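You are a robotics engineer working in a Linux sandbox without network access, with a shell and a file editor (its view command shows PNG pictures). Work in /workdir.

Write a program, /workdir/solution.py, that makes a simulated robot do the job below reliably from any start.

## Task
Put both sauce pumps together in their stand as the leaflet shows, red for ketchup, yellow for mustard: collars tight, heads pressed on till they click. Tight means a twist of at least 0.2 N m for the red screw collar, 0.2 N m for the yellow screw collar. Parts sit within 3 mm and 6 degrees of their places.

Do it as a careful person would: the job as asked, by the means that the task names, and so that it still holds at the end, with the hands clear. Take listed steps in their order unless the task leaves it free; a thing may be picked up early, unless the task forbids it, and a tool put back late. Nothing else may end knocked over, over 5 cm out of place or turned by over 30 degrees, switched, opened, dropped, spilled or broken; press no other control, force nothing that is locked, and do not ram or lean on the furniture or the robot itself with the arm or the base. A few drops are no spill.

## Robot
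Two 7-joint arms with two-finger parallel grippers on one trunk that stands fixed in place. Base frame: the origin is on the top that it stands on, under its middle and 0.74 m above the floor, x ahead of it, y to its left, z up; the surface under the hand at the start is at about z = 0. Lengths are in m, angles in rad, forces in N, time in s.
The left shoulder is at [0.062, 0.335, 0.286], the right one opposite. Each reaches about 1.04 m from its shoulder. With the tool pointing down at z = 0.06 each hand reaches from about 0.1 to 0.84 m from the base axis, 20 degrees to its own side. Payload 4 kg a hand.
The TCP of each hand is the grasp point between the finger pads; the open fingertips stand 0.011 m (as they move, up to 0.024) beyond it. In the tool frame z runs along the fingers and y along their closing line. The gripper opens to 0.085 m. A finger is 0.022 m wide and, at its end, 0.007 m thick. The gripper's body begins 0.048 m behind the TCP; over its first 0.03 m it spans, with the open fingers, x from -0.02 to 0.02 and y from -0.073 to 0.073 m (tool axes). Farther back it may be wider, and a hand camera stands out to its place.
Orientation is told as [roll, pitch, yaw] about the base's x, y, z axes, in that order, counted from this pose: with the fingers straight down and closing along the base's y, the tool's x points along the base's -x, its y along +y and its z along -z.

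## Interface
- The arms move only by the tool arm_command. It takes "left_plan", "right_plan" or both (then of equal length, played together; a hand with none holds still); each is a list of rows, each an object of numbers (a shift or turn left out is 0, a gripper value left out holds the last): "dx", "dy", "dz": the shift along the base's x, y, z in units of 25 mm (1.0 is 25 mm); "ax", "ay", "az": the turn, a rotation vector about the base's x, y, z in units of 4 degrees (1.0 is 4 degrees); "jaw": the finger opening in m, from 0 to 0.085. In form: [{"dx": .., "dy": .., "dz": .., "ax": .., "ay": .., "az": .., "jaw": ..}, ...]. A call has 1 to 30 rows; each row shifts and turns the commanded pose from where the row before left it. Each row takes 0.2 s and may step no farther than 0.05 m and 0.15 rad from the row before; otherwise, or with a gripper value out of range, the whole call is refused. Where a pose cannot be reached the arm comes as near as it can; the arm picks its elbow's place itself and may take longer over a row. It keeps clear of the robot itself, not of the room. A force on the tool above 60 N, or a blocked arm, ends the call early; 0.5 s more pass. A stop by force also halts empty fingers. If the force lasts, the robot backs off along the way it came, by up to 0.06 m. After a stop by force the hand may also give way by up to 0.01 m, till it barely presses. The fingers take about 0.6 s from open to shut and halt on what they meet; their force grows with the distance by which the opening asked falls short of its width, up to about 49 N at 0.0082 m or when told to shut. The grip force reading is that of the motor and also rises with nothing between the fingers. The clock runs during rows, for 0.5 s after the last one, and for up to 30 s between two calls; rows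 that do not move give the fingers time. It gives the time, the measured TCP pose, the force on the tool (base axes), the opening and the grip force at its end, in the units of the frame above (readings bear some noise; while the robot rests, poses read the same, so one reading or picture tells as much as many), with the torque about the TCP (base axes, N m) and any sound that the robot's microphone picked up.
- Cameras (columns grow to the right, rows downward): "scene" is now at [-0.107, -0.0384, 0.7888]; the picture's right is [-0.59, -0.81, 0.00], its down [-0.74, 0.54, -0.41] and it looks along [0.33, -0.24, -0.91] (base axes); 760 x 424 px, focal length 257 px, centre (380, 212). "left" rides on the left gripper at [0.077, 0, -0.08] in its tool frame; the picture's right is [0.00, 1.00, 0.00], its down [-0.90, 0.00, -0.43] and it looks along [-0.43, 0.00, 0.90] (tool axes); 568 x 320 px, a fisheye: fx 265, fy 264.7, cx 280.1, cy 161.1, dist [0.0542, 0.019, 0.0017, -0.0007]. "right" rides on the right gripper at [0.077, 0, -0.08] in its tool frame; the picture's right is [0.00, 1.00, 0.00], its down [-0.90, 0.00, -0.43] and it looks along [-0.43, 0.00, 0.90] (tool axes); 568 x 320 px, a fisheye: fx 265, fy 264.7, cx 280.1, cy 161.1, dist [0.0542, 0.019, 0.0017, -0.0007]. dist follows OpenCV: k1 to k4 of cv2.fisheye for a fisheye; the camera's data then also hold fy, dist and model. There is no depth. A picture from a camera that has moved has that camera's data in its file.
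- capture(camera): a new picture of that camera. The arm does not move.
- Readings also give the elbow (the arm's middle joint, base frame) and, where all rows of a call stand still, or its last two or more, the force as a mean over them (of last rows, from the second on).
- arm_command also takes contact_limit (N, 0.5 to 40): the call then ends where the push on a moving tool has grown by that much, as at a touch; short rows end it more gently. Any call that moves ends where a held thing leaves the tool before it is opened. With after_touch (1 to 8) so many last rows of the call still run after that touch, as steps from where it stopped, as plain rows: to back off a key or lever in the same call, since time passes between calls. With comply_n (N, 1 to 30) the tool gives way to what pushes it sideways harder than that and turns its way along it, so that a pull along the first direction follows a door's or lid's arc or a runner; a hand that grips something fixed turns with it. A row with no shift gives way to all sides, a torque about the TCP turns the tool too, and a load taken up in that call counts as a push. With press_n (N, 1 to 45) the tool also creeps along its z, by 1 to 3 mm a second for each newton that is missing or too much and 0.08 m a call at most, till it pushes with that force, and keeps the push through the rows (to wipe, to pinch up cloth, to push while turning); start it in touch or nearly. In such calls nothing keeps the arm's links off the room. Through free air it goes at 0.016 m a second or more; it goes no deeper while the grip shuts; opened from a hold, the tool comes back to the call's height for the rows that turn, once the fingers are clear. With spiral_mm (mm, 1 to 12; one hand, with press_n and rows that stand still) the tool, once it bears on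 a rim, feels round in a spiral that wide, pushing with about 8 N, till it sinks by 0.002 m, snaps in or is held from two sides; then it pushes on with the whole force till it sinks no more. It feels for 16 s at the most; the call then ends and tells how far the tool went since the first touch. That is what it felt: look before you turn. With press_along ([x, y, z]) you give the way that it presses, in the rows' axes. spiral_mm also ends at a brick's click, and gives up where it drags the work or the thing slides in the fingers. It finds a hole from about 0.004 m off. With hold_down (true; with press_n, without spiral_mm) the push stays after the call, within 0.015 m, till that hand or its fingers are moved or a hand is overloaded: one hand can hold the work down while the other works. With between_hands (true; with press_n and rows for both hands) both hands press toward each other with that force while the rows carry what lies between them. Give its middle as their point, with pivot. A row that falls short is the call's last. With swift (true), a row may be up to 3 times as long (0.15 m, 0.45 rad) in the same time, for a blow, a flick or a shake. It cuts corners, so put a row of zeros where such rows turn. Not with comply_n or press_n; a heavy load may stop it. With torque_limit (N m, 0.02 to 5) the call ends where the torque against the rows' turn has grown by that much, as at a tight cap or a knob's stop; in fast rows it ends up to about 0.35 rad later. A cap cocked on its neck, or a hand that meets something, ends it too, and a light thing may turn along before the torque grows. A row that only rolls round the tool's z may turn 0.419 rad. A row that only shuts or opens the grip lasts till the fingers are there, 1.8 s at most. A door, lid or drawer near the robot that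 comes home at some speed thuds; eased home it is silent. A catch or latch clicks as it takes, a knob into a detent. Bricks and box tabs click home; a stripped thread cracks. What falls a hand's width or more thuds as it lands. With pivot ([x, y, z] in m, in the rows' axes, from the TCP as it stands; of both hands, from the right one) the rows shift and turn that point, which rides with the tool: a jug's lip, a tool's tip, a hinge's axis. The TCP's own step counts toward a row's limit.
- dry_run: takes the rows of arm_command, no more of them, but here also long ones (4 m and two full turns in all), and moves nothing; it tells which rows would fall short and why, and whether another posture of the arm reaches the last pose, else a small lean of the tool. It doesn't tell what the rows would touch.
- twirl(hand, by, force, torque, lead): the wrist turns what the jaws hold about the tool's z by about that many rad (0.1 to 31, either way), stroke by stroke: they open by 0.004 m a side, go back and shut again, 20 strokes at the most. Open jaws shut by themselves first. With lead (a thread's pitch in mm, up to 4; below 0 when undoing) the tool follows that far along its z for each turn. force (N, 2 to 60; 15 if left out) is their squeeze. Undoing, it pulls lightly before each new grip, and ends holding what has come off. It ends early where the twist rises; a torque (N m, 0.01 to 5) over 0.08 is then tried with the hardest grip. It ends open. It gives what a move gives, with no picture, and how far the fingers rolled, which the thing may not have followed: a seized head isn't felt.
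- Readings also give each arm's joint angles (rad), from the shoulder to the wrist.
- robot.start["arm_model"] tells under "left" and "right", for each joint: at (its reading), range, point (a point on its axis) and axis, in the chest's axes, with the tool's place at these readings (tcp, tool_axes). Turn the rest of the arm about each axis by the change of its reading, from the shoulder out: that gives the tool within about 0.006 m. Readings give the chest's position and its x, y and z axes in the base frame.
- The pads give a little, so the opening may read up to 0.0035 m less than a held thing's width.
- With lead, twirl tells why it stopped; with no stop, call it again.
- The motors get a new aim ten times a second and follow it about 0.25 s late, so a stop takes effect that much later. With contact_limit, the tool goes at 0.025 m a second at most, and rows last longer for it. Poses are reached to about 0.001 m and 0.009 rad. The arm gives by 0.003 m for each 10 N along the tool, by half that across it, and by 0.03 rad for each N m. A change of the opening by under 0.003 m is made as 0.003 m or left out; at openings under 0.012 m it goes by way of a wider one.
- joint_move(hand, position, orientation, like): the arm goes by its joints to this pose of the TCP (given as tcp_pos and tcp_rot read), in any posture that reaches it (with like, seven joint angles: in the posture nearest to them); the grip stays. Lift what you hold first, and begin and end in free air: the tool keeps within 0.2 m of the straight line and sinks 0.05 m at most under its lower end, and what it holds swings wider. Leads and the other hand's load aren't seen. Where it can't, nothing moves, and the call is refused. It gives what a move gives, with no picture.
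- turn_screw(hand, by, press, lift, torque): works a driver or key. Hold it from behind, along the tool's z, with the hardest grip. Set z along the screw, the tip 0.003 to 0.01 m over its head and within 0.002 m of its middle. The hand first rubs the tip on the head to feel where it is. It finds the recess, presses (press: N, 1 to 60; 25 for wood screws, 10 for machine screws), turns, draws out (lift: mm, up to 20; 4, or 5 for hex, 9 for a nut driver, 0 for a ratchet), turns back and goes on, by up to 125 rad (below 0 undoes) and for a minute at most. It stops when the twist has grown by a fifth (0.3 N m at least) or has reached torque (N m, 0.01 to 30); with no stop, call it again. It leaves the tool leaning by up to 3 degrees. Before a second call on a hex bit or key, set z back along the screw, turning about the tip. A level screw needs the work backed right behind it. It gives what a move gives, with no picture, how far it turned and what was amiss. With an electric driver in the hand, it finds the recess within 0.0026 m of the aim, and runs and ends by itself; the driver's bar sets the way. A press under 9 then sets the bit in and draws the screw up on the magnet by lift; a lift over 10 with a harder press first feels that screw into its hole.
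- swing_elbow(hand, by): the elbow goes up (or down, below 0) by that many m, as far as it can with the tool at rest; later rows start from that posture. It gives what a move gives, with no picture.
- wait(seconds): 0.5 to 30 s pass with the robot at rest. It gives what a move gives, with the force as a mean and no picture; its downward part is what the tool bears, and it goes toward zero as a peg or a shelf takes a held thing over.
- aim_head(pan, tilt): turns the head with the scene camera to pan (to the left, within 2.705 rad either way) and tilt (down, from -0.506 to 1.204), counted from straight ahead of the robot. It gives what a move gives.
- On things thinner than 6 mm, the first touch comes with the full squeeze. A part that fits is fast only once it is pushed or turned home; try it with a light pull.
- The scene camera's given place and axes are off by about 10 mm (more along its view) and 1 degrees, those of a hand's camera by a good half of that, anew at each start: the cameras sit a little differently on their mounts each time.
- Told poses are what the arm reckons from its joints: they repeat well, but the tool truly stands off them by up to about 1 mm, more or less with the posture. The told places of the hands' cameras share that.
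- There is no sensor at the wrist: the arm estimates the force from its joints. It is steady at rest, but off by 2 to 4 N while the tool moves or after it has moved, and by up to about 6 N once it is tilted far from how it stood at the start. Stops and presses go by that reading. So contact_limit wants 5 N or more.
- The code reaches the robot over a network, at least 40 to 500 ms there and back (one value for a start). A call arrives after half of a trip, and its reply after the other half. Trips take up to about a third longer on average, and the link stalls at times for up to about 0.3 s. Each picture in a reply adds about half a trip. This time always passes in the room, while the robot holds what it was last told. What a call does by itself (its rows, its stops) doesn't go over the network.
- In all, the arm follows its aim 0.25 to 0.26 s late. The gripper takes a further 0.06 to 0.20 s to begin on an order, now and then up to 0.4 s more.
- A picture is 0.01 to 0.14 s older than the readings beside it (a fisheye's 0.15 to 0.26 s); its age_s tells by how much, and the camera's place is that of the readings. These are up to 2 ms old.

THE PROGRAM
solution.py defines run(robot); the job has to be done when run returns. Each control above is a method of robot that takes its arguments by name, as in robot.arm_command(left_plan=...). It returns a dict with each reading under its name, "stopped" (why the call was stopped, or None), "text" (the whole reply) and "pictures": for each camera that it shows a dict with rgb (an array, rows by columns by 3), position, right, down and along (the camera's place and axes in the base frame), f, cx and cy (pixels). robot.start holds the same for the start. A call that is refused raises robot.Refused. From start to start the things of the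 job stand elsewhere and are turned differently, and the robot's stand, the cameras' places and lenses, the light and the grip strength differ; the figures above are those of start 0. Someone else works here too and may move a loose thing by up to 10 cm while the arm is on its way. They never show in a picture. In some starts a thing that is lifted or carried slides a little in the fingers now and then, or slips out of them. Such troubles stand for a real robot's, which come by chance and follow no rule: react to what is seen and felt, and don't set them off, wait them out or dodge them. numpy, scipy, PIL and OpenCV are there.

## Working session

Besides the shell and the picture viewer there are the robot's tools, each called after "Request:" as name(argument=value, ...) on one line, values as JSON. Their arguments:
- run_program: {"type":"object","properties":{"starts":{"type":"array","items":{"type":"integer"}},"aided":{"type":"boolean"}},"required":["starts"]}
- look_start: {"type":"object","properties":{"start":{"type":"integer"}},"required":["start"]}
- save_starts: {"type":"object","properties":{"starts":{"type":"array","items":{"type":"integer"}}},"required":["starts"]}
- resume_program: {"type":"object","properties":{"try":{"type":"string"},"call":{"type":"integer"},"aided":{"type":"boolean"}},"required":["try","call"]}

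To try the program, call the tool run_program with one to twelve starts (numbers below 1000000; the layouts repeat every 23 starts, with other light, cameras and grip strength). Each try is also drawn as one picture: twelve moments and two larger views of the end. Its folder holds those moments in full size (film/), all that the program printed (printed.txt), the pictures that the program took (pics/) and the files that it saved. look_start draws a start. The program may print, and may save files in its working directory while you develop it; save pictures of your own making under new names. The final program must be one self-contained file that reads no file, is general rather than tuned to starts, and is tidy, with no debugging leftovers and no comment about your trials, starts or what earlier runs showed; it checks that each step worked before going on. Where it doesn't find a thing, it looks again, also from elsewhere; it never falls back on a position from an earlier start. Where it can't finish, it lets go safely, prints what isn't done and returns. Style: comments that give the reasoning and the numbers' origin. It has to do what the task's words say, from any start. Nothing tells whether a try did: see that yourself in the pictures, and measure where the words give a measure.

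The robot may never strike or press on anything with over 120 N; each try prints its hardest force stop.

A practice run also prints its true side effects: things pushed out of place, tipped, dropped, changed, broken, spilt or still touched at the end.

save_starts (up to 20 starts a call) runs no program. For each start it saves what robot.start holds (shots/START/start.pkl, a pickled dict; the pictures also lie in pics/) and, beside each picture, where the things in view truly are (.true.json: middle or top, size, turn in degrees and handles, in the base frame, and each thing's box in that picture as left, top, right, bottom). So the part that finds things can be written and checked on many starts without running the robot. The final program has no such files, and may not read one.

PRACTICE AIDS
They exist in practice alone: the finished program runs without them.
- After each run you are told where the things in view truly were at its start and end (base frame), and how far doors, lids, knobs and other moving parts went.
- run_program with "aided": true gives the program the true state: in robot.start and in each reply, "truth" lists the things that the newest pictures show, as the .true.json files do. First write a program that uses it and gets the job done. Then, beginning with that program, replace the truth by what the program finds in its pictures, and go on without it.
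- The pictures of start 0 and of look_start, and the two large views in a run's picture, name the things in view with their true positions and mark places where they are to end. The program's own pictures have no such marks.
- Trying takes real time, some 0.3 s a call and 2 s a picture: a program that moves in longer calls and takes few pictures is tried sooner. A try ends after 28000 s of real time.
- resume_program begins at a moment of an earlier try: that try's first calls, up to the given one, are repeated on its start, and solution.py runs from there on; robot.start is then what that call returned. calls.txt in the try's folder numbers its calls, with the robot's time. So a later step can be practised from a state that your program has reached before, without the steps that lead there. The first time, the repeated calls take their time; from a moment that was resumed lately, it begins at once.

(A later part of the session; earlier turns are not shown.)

```bash
cd /workdir; ls; wc -l src/*.py
```

```text
__pycache__
dev
log.txt
pics
runs
shots
solution.py
src
start0
tmp
   105 src/00_head.py
   140 src/10_solids.py
   100 src/20_view.py
    79 src/30_things.py
    47 src/35_parts.py
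   144 src/40_arm.py
   155 src/50_fit.py
   259 src/55_find.py
   296 src/60_hand.py
   227 src/65_plan.py
   198 src/70_counter.py
   546 src/80_job.py
  2296 total
```

```bash
cd /workdir; cat src/80_job.py
```

```text
# ---------------------------------------------------------------- the job

# The leaflet's steps, in its order: each part with its host, the height of the host's mouth, and what else a Place
# takes. The pushes stay well under the 40 N that the fingers hold along their pads.
STEPS = {JAR: (STAND, 60.3, dict(depth=54.3, lean=45)),
         LID: (JAR, 100, dict(depth=6, lean=30, push=20)),
         BARREL: (LID, 25, dict(depth=111, drop=20)),
         BALL: (BARREL, 113, dict(depth=60, drop=68, lean=60)),
         SPRING: (BARREL, 113, dict(depth=58, drop=46)),
         PLUNGER: (BARREL, 113, dict(depth=18, push=22)),
         COLLAR: (PLUNGER, 66, dict(depth=38, skirt=18, lean=30)),
         HEAD: (PLUNGER, 66, dict(depth=12, lean=15, push=27))}
TOUCH = 7  # N: a moving arm's force reading is off by up to 4
RUB = 16  # N: more than a piston or a head rubs with, and too little to tip it in the fingers if it bears on a rim
PITCH = 3  # mm; a collar goes down two turns
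TWIST = 0.35  # N m: the 0.2 asked for, and room for the error of a torque that is reckoned from the joints
GRIPPED = np.r_[0.8 * MM, 0.8 * MM, 0.3 * MM, 0.6 * DEG, 0.7 * DEG, 2 * DEG]  # how far a part sits off, in tool axes
SLID = np.r_[5 * MM, 0.8 * MM, 6 * MM, 1 * DEG, 4 * DEG, 8 * DEG]
OVER_PUMPS = 0.21  # a finished pump is 0.193 m high
ATTEMPTS = 8


def entered(off, place):
    """Whether a part that is so far off its place has at least passed the mouth."""
    return np.hypot(*off.p[:2]) < 0.006 and off.p[2] < place.depth - 0.003 and off.tilt < 12 * DEG


def seated(off):
    """Whether it sits in its place: one that doesn't stands high, aslant or far aside."""
    return np.hypot(*off.p[:2]) < 0.004 and off.p[2] < 0.0025 and off.tilt < 5 * DEG


class Job:
    def __init__(self, robot):
        self.cell = Cell(robot)
        self.counter = Counter(self.cell)
        self.stand = None
        self.pumps = {sauce: {} for sauce in SAUCES}  # the parts that are in place, by kind
        self.finished = {sauce: [] for sauce in SAUCES}  # the kinds whose steps are done
        self.doubted = {}  # where things were when a picture failed to show them, during this step

    @property
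    def built(self):
        return [self.stand, *(part for pump in self.pumps.values() for part in pump.values())]

    @property
    def loose(self):
        return [thing for thing in self.counter.others(*self.built) if thing.kind in STEPS]

    def place_of(self, kind, sauce):
        host, height, fitting = STEPS[kind]
        if kind is JAR:
            return Place(self.stand, (BAY_X[sauce], 0, height), **fitting)
        return Place(self.pumps[sauce][host], (0, 0, height), **fitting, yaw=self.stand.pose.yaw if kind is HEAD else None)

    def places_aside(self, part, drop=0):
        """Places to put a part down. A ball would roll and a barrel topple, so they go to the boards or are laid down."""
        places, rest = [], BARREL.rests[1] if part.kind is BARREL else Pose()
        if part.kind in (BARREL, BALL):
            spot, depth = (SOCKET, 30) if part.kind is BARREL else (TEE, 0)
            places = [Place(board, mouth, depth) for board, mouth in on_boards(spot, self.cell.things)]
            places = [place for place in places if overlap(part.at(place.pose), self.loose) < -0.003]
        if part.kind is BALL or places and part.pose.tilt < 1:
            return places
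        yaws = np.arange(0, 360 / max(part.kind.symmetry, 1), 45) if part.kind.symmetry or rest.tilt else [0]
        return places + [Place(Thing(part.kind, Pose.flat(*spot, yaw * DEG)), (0, 0, 0), 0, drop=drop, rest=rest)
                         for spot in self.counter.free_spots(part, self.stand.pose.p) for yaw in yaws]

    # ---- taking a part

    def watch(self, part, view):
        """Make sure that the part is where it was, and that nothing near it has been moved."""
        near = [thing for thing in self.counter.others(part, *self.built)
                if thing.kind is not LEAFLET and np.linalg.norm(thing.middle - part.middle) < 0.2]
        strays = self.counter.strays(near, view) + ([] if self.counter.review(part, [view]) else [part])
        # What has been looked for and found again in the same place just doesn't show from here.
        strays = [thing for thing in strays
                  if thing not in self.doubted or np.linalg.norm(self.doubted[thing] - thing.middle) > 0.004]
        for thing in strays:
            self.doubted[thing] = thing.middle
            self.counter.lose(thing)
        if strays:
            raise Trouble(f"the {' and the '.join(map(str, strays))} is not where it was")

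    def come_down(self, visit, look):
        """Bring the open fingers round a part. `look` refits the part to a picture, at each of three heights."""
        hand, part = visit.hand, visit.part
        hand.other.park()
        hand.jaw(OPEN)
        hand.travel(visit.posture, visit.top)
        planned, relative = part.at(part.pose), part.pose.inverse() @ visit.tool
        top = visit.top.p[2] - visit.tool.p[2]
        over = part.skin[:, 2].max() + 0.015 - visit.tool.p[2] - (gripper(OPEN) @ np.r_[visit.tool.R[2], -1]).min()

        def tool(rise):
            look(part, hand.look())
            if np.linalg.norm(part.middle - planned.middle) > 0.005 or part.pose.apart(planned.pose)[1] > 8 * DEG:
                raise Trouble(f"the {part} lies otherwise than it seemed from afar")
            return (part.pose @ relative).shifted(rise * EZ + (rise > 0) * visit.entry * [1, 1, 0])

        if over < top - 0.025:
            hand.glide(tool(over))
        hand.glide(tool(min(over, top)), jaw=visit.opening)
        for offset in [visit.entry] * bool(visit.entry.any()) + [0]:
            goal = (part.pose @ relative).shifted(offset)
            if not hand.glide(goal, 0.025, contact_limit=8) and hand.pose.apart(goal)[0] > 0.002:
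                raise Trouble(f"the fingers met something on their way to the {part}")
        hand.settle(tool(0))

    def take(self, visit):
        hand, part = visit.hand, visit.part
        part.pose = visit.tool @ visit.grip.tool.inverse()  # of its equivalent poses, the one that the grip means
        self.come_down(visit, self.watch)
        hand.jaw(0)
        self.counter.touched.add(part)
        if abs(hand.gap - visit.grip.width) > 0.003:
            hand.jaw(max(visit.opening, hand.gap + LETTING_GO))
            self.counter.lose(part)
            raise Trouble(f"the fingers did not close on the {part} as they should")
        self.cell.things.remove(part)
        hold = hand.pose.inverse() @ part.pose
        centred = -(hold @ visit.grip.tool).p[1] * EY  # the fingers have pushed it to their middle
        hand.load, hand.hold, hand.width = part, hold.shifted(centred), hand.gap
        hand.glide(hand.aim.shifted(0.02 * EZ), 0.04)
        hand.glide(hand.aim.shifted((visit.top.p[2] - hand.aim.p[2]) * EZ))
        self.review_load(hand, hand.look())

    def review_load(self, hand, view):
        """Fit the part in the fingers; unless it is clearly seen to have slid, it is taken to sit firm."""
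        tool, part = hand.pose, hand.load
        if part.kind in (BALL, SPRING):  # between the pads too little of them shows
            return
        pads, held = tool @ Pose((fingertip(hand.gap) - 0.008) * EZ), tool @ hand.hold

        def fitted(pose, slack, reaches, handicap):
            thing = part.at(pose)
            fit([([thing], slack, pads)], [view], self.cell.things, reaches)
            share, n = support(thing, [view], self.cell.things, 0.0015)  # so near, a camera's own error shows
            return share * n / (n + 10) - handicap * (1 + 25 / (n + 1)), thing.pose

        def slid(swing, slide):
            """A looser fit always finds more edges, so it has to win by a margin."""
            start = held.turned(swing * DEG * tool.R[:, 1], pads.p).shifted(-slide * MM * EZ)
            return fitted(start, SLID, (12, 8, 5, 3, 2, 1.5), 0.1)

        options = [(0.2, held), fitted(held, GRIPPED, (6, 4, 2.5, 1.5, 1.5), 0)]
        if options[-1][0] < 0.8:
            options += [slid(swing, slide) for slide in (0, 6) for swing in (0, -8, 8)]
        if max(option[0] for option in options) < 0.5:
            options += [slid(swing, 0) for swing in (-26, -17, 17, 26)]
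        hand.hold = tool.inverse() @ max(options, key=lambda option: option[0])[1]

    # ---- leaving a part

    def sight(self, host, views, *parts):
        """Copies of a host and of what is built with it, moved as one body to where these pictures show them.

        Working relative to these, the errors of arm and camera drop out. The `parts` may hide some of them.
        """
        body = [thing for thing in self.built if thing not in parts] if host in self.built else [host]
        copies = {thing: thing.at(thing.pose) for thing in body}
        if host in self.cell.things:
            others = [*parts, *self.counter.others(*parts, *body)]
            fit([(list(copies.values()), spread(1.2, 0.4, 0.1, 0.3))], views, others, (5, 3, 2, 1.5))
        return copies

    def sight_host(self, host, views, *parts):
        """Where the host is in these pictures. It has some play in its own seat, and a plunger may lean."""
        copies = self.sight(host, views, *parts)
        if host in self.cell.things:
            others = [*parts, *(copies.get(thing, thing) for thing in self.counter.others(host, *parts))]
            play = spread(0.6, 0.1, 1 if host.kind is PLUNGER else 0.1, 0.4)
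            fit([([copies[host]], play, Pose(copies[host].pose.p))], views, others, (4, 2.5, 1.5, 1.5))
        return copies[host]

    def leave(self, visit):
        """Carry the part to its place, put it in and let go."""
        hand, place, part = visit.hand, visit.place, visit.hand.load
        hand.travel(visit.posture, visit.top)
        seen, mouth = copy.copy(place), max(place.depth, visit.drop)

        def tool(rise):
            pose = seen.pose_near(visit.tool @ hand.hold, part.kind)
            return pose.shifted(rise * EZ + (rise > 0) * seen.aside) @ hand.hold.inverse()

        for attempt in range(4):
            for rise in (0.025, 0.008)[attempt > 0:]:
                hand.glide(tool(mouth + rise))
                view = hand.look()
                self.review_load(hand, view)
                seen.host = self.sight_host(place.host, [view], part.at(hand.pose @ hand.hold))
            # A part that is let fall is let go at the height where the fingers have room, however it sits in them.
            goal = tool(0).shifted((visit.tool.p[2] - tool(0).p[2]) * EZ) if visit.drop else tool(0)
            if place.host.kind in (STAND, JAR) and place.depth:
                went_in = self.tip_in(hand, goal, place)
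            else:
                hand.settle(tool(mouth + 0.005))
                went_in = self.lower(hand, goal, seen, visit.drop, spiral=4 + 1.5 * attempt)
            if went_in:
                break
        else:
            raise Trouble(f"the {part} does not go into its place")
        hand.load, part.pose = None, place.pose_near(hand.pose @ hand.hold, part.kind)
        self.cell.things.append(part)
        hand.jaw(visit.opening)
        self.rise(hand, visit)

    def lower(self, hand, goal, place, drop, spiral):
        """Down to the goal, and slowest at the mouth, since a stop acts 0.25 s late. Returns whether the part is in."""
        aim = goal.shifted(-(0 if drop else MM) * EZ)
        inside = aim.shifted(max(place.depth - drop - 0.003, 0) * EZ + place.aside)
        if hand.glide(inside, 0.004, contact_limit=TOUCH) and inside.p[2] > aim.p[2]:
            hand.glide(aim, 0.01, contact_limit=TOUCH)

        def caught():
            """A loose part has to be home by now; a push fit only has to be past the mouth."""
            return hand.pose.p[2] - goal.p[2] > (place.depth - 0.0035 if place.push else 0.0025)

        if not place.depth:  # a part that hangs askew touches the counter early, and then settles by itself
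            return hand.pose.p[2] - goal.p[2] < 0.012
        if place.push and caught():
            hand.push(RUB)
        for _ in range(0 if hand.load.kind is BALL else 2):  # a collar meets two rims
            height = hand.pose.p[2]
            if caught():
                hand.push(RUB if place.push else TOUCH + 3, spiral_mm=spiral)
                hand.line_up(goal.p, 0.0012)  # the spiral drags the part aside within its play
            if height - hand.pose.p[2] < 0.002:
                break
        if caught():
            return False
        if place.push:
            hand.push(place.push)
            hand.line_up(goal.p)
        return True

    def tip_in(self, hand, goal, place):
        """A jar has 1.2 mm of play in its bay, a lid 0.5 mm on its jar, and both swing in the fingers on a rim.

        So one corner goes in first, well clear of the walls, and these then guide it. Returns whether it is in.
        """
        part, foot = goal @ hand.hold, hand.load.kind.solids[0]
        side, end = np.copysign(1, (hand.arm.shoulder - part.p) @ part.R[:, :2])  # the tool tips toward its shoulder
        corner = part((side * foot.a, end * foot.b, place.depth))

        def tool(across, along, down, roll, pitch):
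            """Shifted toward the corner's two walls, in mm, and tipped about that corner, in degrees."""
            tipped = goal.shifted(place.depth * EZ).turned(part.R @ [-end * pitch, side * roll, 0] * DEG, corner)
            return tipped.shifted(part.R @ [side * across, end * along, -down] * MM)

        hand.settle(tool(-3, -3, -5, 6, 3))  # the other corners are then 6 mm higher
        stages = [(-3, 2, 3.5, 6, 3), (-3, 1.5, 4, 6, 0), (2, 1.5, 4, 6, 0), (1.5, 1.5, 4.5, 0, 0),
                  (0.5, 0.5, min(place.depth / MM, 12), 0, 0)]
        way = [(tool(-3, -3, 3.5, 6, 3), 0.004, TOUCH), *((tool(*stage), 0.01, RUB) for stage in stages),
               (goal, 0.025, RUB)]
        for pose, speed, limit in way:
            if not hand.glide(pose, speed, contact_limit=limit):
                break
        if not place.push:
            return hand.pose.p[2] - goal.p[2] < place.depth / 2  # from there it slides home by its own weight
        if hand.pose.apart(goal)[1] > 2 * DEG:
            return False
        hand.push(place.push)
        return hand.pose.p[2] - goal.p[2] < 0.001  # with one rib on the rim, a lid's middle is 3 mm high

    def rise(self, hand, visit):
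        hand.glide(hand.aim.shifted(0.015 * EZ), 0.03)
        hand.glide(hand.aim.shifted(max(visit.top.p[2] - hand.aim.p[2], 0) * EZ))

    def inspect(self, hand, part, place, count=2):
        """Look at a part from several sides. Returns its pose relative to its place; None if it isn't seen there."""
        hand.jaw(OPEN)
        views = self.counter.look_round(hand, part.pose(part.kind.height * EZ), count, 0.2, (45, 30), [hand.look()])
        copies = self.sight(place.host, views, part)
        error = copies[place.host].pose @ place.host.pose.inverse()
        others = [copies.get(thing, thing) for thing in self.counter.others(part)]
        play = spread(0.8 if part.kind is PLUNGER else 1.5, 3, 3, 4)  # a piston stays in its bore, however it leans
        starts = [Pose()]
        if part.kind is LID:  # it may rest on the jar's rim with one of its ribs
            starts += [Pose(0.003 * EZ, turn(way * lean * DEG)) for lean in (3.3 * EX, 7 * EY) for way in (-1, 1)]
        options = [part.at(error @ part.pose @ start) for start in starts]
        for option in options:
            fit([([option], play, Pose(option.pose.p))], views, others, (8, 5, 3, 2, 1.5))
        shares = [support(option, views, others)[0] - 0.02 * (k > 0) for k, option in enumerate(options)]
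        return (error @ place.pose).inverse() @ options[np.argmax(shares)].pose if max(shares) >= FOUND else None

    def check_bore(self, hand, part, barrel):
        """Make sure that a ball or a spring is in its barrel; in doubt, with the other camera too."""
        for eye in (hand, hand.other):
            eye.jaw(OPEN)
            for view in self.counter.look_round(eye, barrel.pose(BARREL.height * EZ), 1, 0.16, (0.1, 3)):
                if shows_in_bore(part.kind, self.sight_host(barrel, [view]), view):
                    return
        self.counter.lose(part)
        raise Trouble(f"the {part} is not in the barrel")

    # ---- the steps

    def move(self, part, places, depth=0):
        """Bring a part to one of the places, or a step nearer to that. Returns the last visit if it got there."""
        planner = Planner(self.cell, part, self.loose)
        plan = planner.transfer(places) or not depth and planner.transfer(self.places_aside(part))
        if not plan:
            self.counter.lose(part)  # it may lie otherwise than it seemed
            raise Trouble(f"no hand can move the {part}")
        take, leave = plan
        if take.blockers or leave.blockers:
            blocker = (take.blockers + leave.blockers)[0]
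            if depth == 2:
                raise Trouble(f"the {part} and the {blocker} are in each other's way")
            self.move(blocker, self.places_aside(blocker), depth + 1)
            return None
        self.take(take)
        far, angle = take.hand.hold.apart(take.grip.tool.inverse())
        if far > 0.004 or angle > 8 * DEG:
            leave = self.way_to_leave(take.hand, [leave.place])
        self.leave(leave)
        return leave if leave.place in places else None

    def way_to_leave(self, hand, places):
        """A visit that suits the way in which the part now sits in the fingers."""
        planner, grip = Planner(self.cell, hand.load, self.loose), Grip(hand.hold.inverse(), hand.gap, proven=True)
        visit = planner.best_visit(hand, planner.leavings(grip, places), hand.joints)
        if not visit or visit.blockers:
            raise Trouble(f"the {hand.load} can't be put there as it is held")
        return visit

    def choose(self, kind, sauce):
        """The loose part for a step; of two alike the nearer."""
        for search in (self.counter.search_nearby, self.counter.search_everywhere):
            search()
            parts = [thing for thing in self.loose if thing.kind is kind and (thing.colour == sauce or thing.colour not in SAUCES)]
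            if parts:
                return min(parts, key=lambda part: np.linalg.norm(part.middle - self.stand.middle))
        raise Trouble(f"no {kind.name} was found for the {sauce} pump")

    def clear_stand(self):
        """Put aside the parts that lie in the bays, or that the pumps would shut in."""
        pumps = [Thing(PUMP, self.place_of(JAR, sauce).pose) for sauce in SAUCES]
        for part in sorted(self.loose, key=lambda part: -part.kind.height):
            for _ in range(3):
                depth = overlap(part, pumps)
                if part.kind is JAR or depth < -0.045 or depth < -0.002 and Planner(self.cell, part, self.loose, pumps).can_take():
                    break
                self.move(part, self.places_aside(part), 1)

    def put_in(self, kind, sauce):
        place = self.place_of(kind, sauce)
        for _ in range(5):
            part = self.choose(kind, sauce)
            if visit := self.move(part, [place]):
                break
        else:
            raise Trouble(f"the {part} did not get to its place")
        if kind in (BALL, SPRING):
            self.check_bore(visit.hand, part, place.host)
        else:
            self.check(visit.hand, part, place)
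        self.pumps[sauce][kind] = part

    def check(self, hand, part, place):
        """Make sure that a part is in its place, and note how it sits there. If it isn't, it counts as loose."""
        for count in (4,) if part.kind is HEAD else (2, 4):  # in doubt, and at a spout, look from all sides
            off = self.inspect(hand, part, place, count)
            if off and seated(off):
                break
        if off and part.kind in (PLUNGER, HEAD) and entered(off, place):  # these stay as they are left
            part.pose = place.pose @ off
        elif off and seated(off):  # no other part can lean, or has more than about 1.2 mm of play
            part.pose = place.pose @ Pose(off.p.clip(-0.0012, 0.0012) * [1, 1, 0], turn(off.yaw * EZ))
        else:
            for pump in self.pumps.values():
                if pump.get(part.kind) is part:
                    del pump[part.kind]
            if off:
                part.pose = place.pose @ off
            else:
                self.counter.lose(part)
            raise Trouble(f"the {part} does not sit in its place")

    def best_hand(self, part, visits):
        """The best of these visits to a part that is in place, by either hand."""
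        planner = Planner(self.cell, part, self.loose)
        visits = [planner.best_visit(hand, visits, hand.joints) for hand in self.cell.hands]
        visits = [visit for visit in visits if visit and not visit.blockers]
        if not visits:
            raise Trouble(f"no hand reaches the {part} from above")
        return min(visits, key=lambda visit: visit.cost + visit.seconds + 8 * visit.hand.parked)

    def over_pump(self, part):
        """Bring the open fingers, straight from above, round a part that is in place. Returns the visit."""
        planner = Planner(self.cell, part, self.loose)
        # A head swings between the pads when held by its cap; its spout is a lever.
        ways = list(side_grips(HEAD, 7, (16, 22), (11,), (90,), (-52,))) if part.kind is HEAD else grips(part.kind)
        best = min(grip.cost for grip in ways)
        visit = self.best_hand(part, [visit for grip in ways if grip.cost < best + 0.5 for visit in planner.takings(grip)])
        visit.part = part.at(part.pose)

        def look(thing, view):
            thing.pose = self.sight_host(part, [view]).pose

        self.come_down(visit, look)
        return visit

    def tighten(self, sauce):
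        collar = self.pumps[sauce][COLLAR]
        visit = self.over_pump(collar)
        hand = visit.hand
        reply = self.cell.call("twirl", hand=hand.name, by=20, lead=PITCH, torque=TWIST)
        hand.aim = hand.pose
        self.rise(hand, visit)
        seat = Place(self.pumps[sauce][LID], (0, 0, 25), 12)
        collar.pose = seat.pose
        off = self.inspect(hand, collar, seat)
        if off and not seated(off):
            collar.pose = seat.pose.shifted(off.p[2] * EZ)
        if "torque asked for" not in str(reply["stopped"]) or not off or not seated(off):
            raise Trouble(f"the {collar} is not tight")

    def press(self, head):
        """Push a head down with the shut fingertips, some 6 N at a time, till it snaps."""
        grip = Grip(Pose((0, 0, HEAD.height + 0.009 + fingertip(0)), TOOL_DOWN), 0)
        visits = [Visit(head, grip, head.pose @ turned @ grip.tool, 0, 0) for turned in equivalents(Pose(), COLLAR)]
        visit = self.best_hand(head, visits)
        hand = visit.hand
        hand.other.park()
        hand.travel(visit.posture, visit.top)
        hand.jaw(0)
        hand.glide(visit.tool, 0.04)
        rest = hand.read("contact_force")[2]
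        for _ in range(20):
            hand.rows([{"dz": -0.08}, {}, {}, {}])
            hand.aim = hand.aim.shifted(-0.002 * EZ)
            if "snap" in self.cell.heard or hand.read("contact_force")[2] - rest > 50:  # the robot stops at 60 N
                break
        self.rise(hand, visit)
        return hand

    def click(self, sauce):
        head, place = self.pumps[sauce][HEAD], self.place_of(HEAD, sauce)
        if "snap" not in self.cell.heard:
            self.check(self.press(head), head, place)
        if "snap" not in self.cell.heard or head.pose.p[2] - place.pose.p[2] > 0.003:
            self.cell.heard = ""
            raise Trouble(f"the {head} has not clicked home")

    def straighten(self, part, place):
        """Bring a plunger or a head into line with its pump. It isn't lifted: that would pull the barrel out."""
        for leeway in (1, 1.2, 1.4, 1.5):  # a part is measured to about 1 mm and 1 degree
            off = place.pose_near(part.pose, part.kind).inverse() @ part.pose
            high = off.p[2] / 0.002 if part.kind is PLUNGER else 0
            spout = np.arccos(off.R[1, 1].clip(-1, 1)) if part.kind is HEAD else 0  # 1.7 degrees are 2 mm at its tip
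            if max(high, off.tilt / (3.5 * DEG), spout / (1.7 * DEG)) < leeway:
                return
            visit = self.over_pump(part)
            hand, seen = visit.hand, visit.part.pose
            goal = seen @ Pose(R=off.R.T) @ seen.inverse() @ hand.aim
            hand.jaw(0)
            hand.glide(goal, 0.005, contact_limit=25)
            if high > 0.75:
                hand.push(place.push + 6)
                hand.line_up(goal.p)
            hand.jaw(visit.opening)
            self.rise(hand, visit)
            part.pose = place.pose_near(part.pose, part.kind)
            self.check(hand, part, place)
        raise Trouble(f"the {part} does not stay in line")

    def step(self, kind, sauce):
        if kind is JAR:
            self.counter.search_nearby()
            self.clear_stand()
        if kind not in self.pumps[sauce]:
            self.put_in(kind, sauce)
        if kind is COLLAR:
            self.tighten(sauce)
        if kind is HEAD:
            self.click(sauce)
        if kind in (PLUNGER, HEAD):
            part, place = self.pumps[sauce][kind], self.place_of(kind, sauce)
            self.straighten(part, place)
            part.pose = place.pose_near(part.pose, kind)

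    def set_down(self, hand):
        """The last resort: leave the load on a free spot just as it is held, and see afterward how it lies."""
        hand.check_load()
        poses = [Pose(spot + (OVER_PUMPS + hand.sag) * EZ, turn(yaw * DEG * EZ) @ hand.pose.R)
                 for spot in self.counter.free_spots(hand.load, self.stand.pose.p) for yaw in range(0, 360, 45)]
        with contextlib.suppress(Trouble):
            hand.travel(*hand.best_of(poses, np.zeros(len(poses))))
        top = hand.aim
        hand.glide(top.shifted((hand.sag - top.p[2]) * EZ), 0.025, contact_limit=TOUCH)
        self.let_go(hand)
        hand.glide(top, 0.06)

    def let_go(self, hand):
        """Open the fingers, without knowing where their load is going to lie."""
        part, hand.load = hand.load, None
        part.pose = hand.pose @ hand.hold
        self.counter.lose(part)
        hand.jaw(hand.gap + LETTING_GO)

    def withdraw(self):
        """After trouble: the hands go up, and put down what they still hold."""
        for hand in self.cell.hands:
            if hand.load and hand.dropped():
                self.let_go(hand)
            rise = OVER_PUMPS + hand.sag - hand.pose.p[2]
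            if rise > 0:
                hand.aim = hand.pose
                hand.glide(hand.aim.shifted(rise * EZ), 0.06)
            with contextlib.suppress(Trouble):
                if hand.load:
                    self.leave(self.way_to_leave(hand, self.places_aside(hand.load, drop=8)))
            if hand.load:
                self.set_down(hand)

    def run(self):
        self.stand = self.counter.survey()
        for kind, sauce in itertools.product(STEPS, SAUCES):
            self.doubted, self.cell.heard = {}, ""
            for attempt in range(ATTEMPTS if len(self.finished[sauce]) == list(STEPS).index(kind) else 0):
                self.cell.setbacks = attempt
                try:
                    self.withdraw()
                    self.step(kind, sauce)
                    self.finished[sauce].append(kind)
                    break
                except Trouble as trouble:
                    print(f"{sauce} {kind.name}: {trouble}")


def run(robot):
    job = Job(robot)
    try:
        job.run()
        job.withdraw()
        for hand in job.cell.hands:
            hand.park()
    except Trouble as trouble:
        print(trouble)
    for sauce, finished in job.finished.items():
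        missing = [kind.name for kind in STEPS if kind not in finished]
        print(f"{sauce} pump: " + (f"not done: {', '.join(missing)}" if missing else "done"))
```

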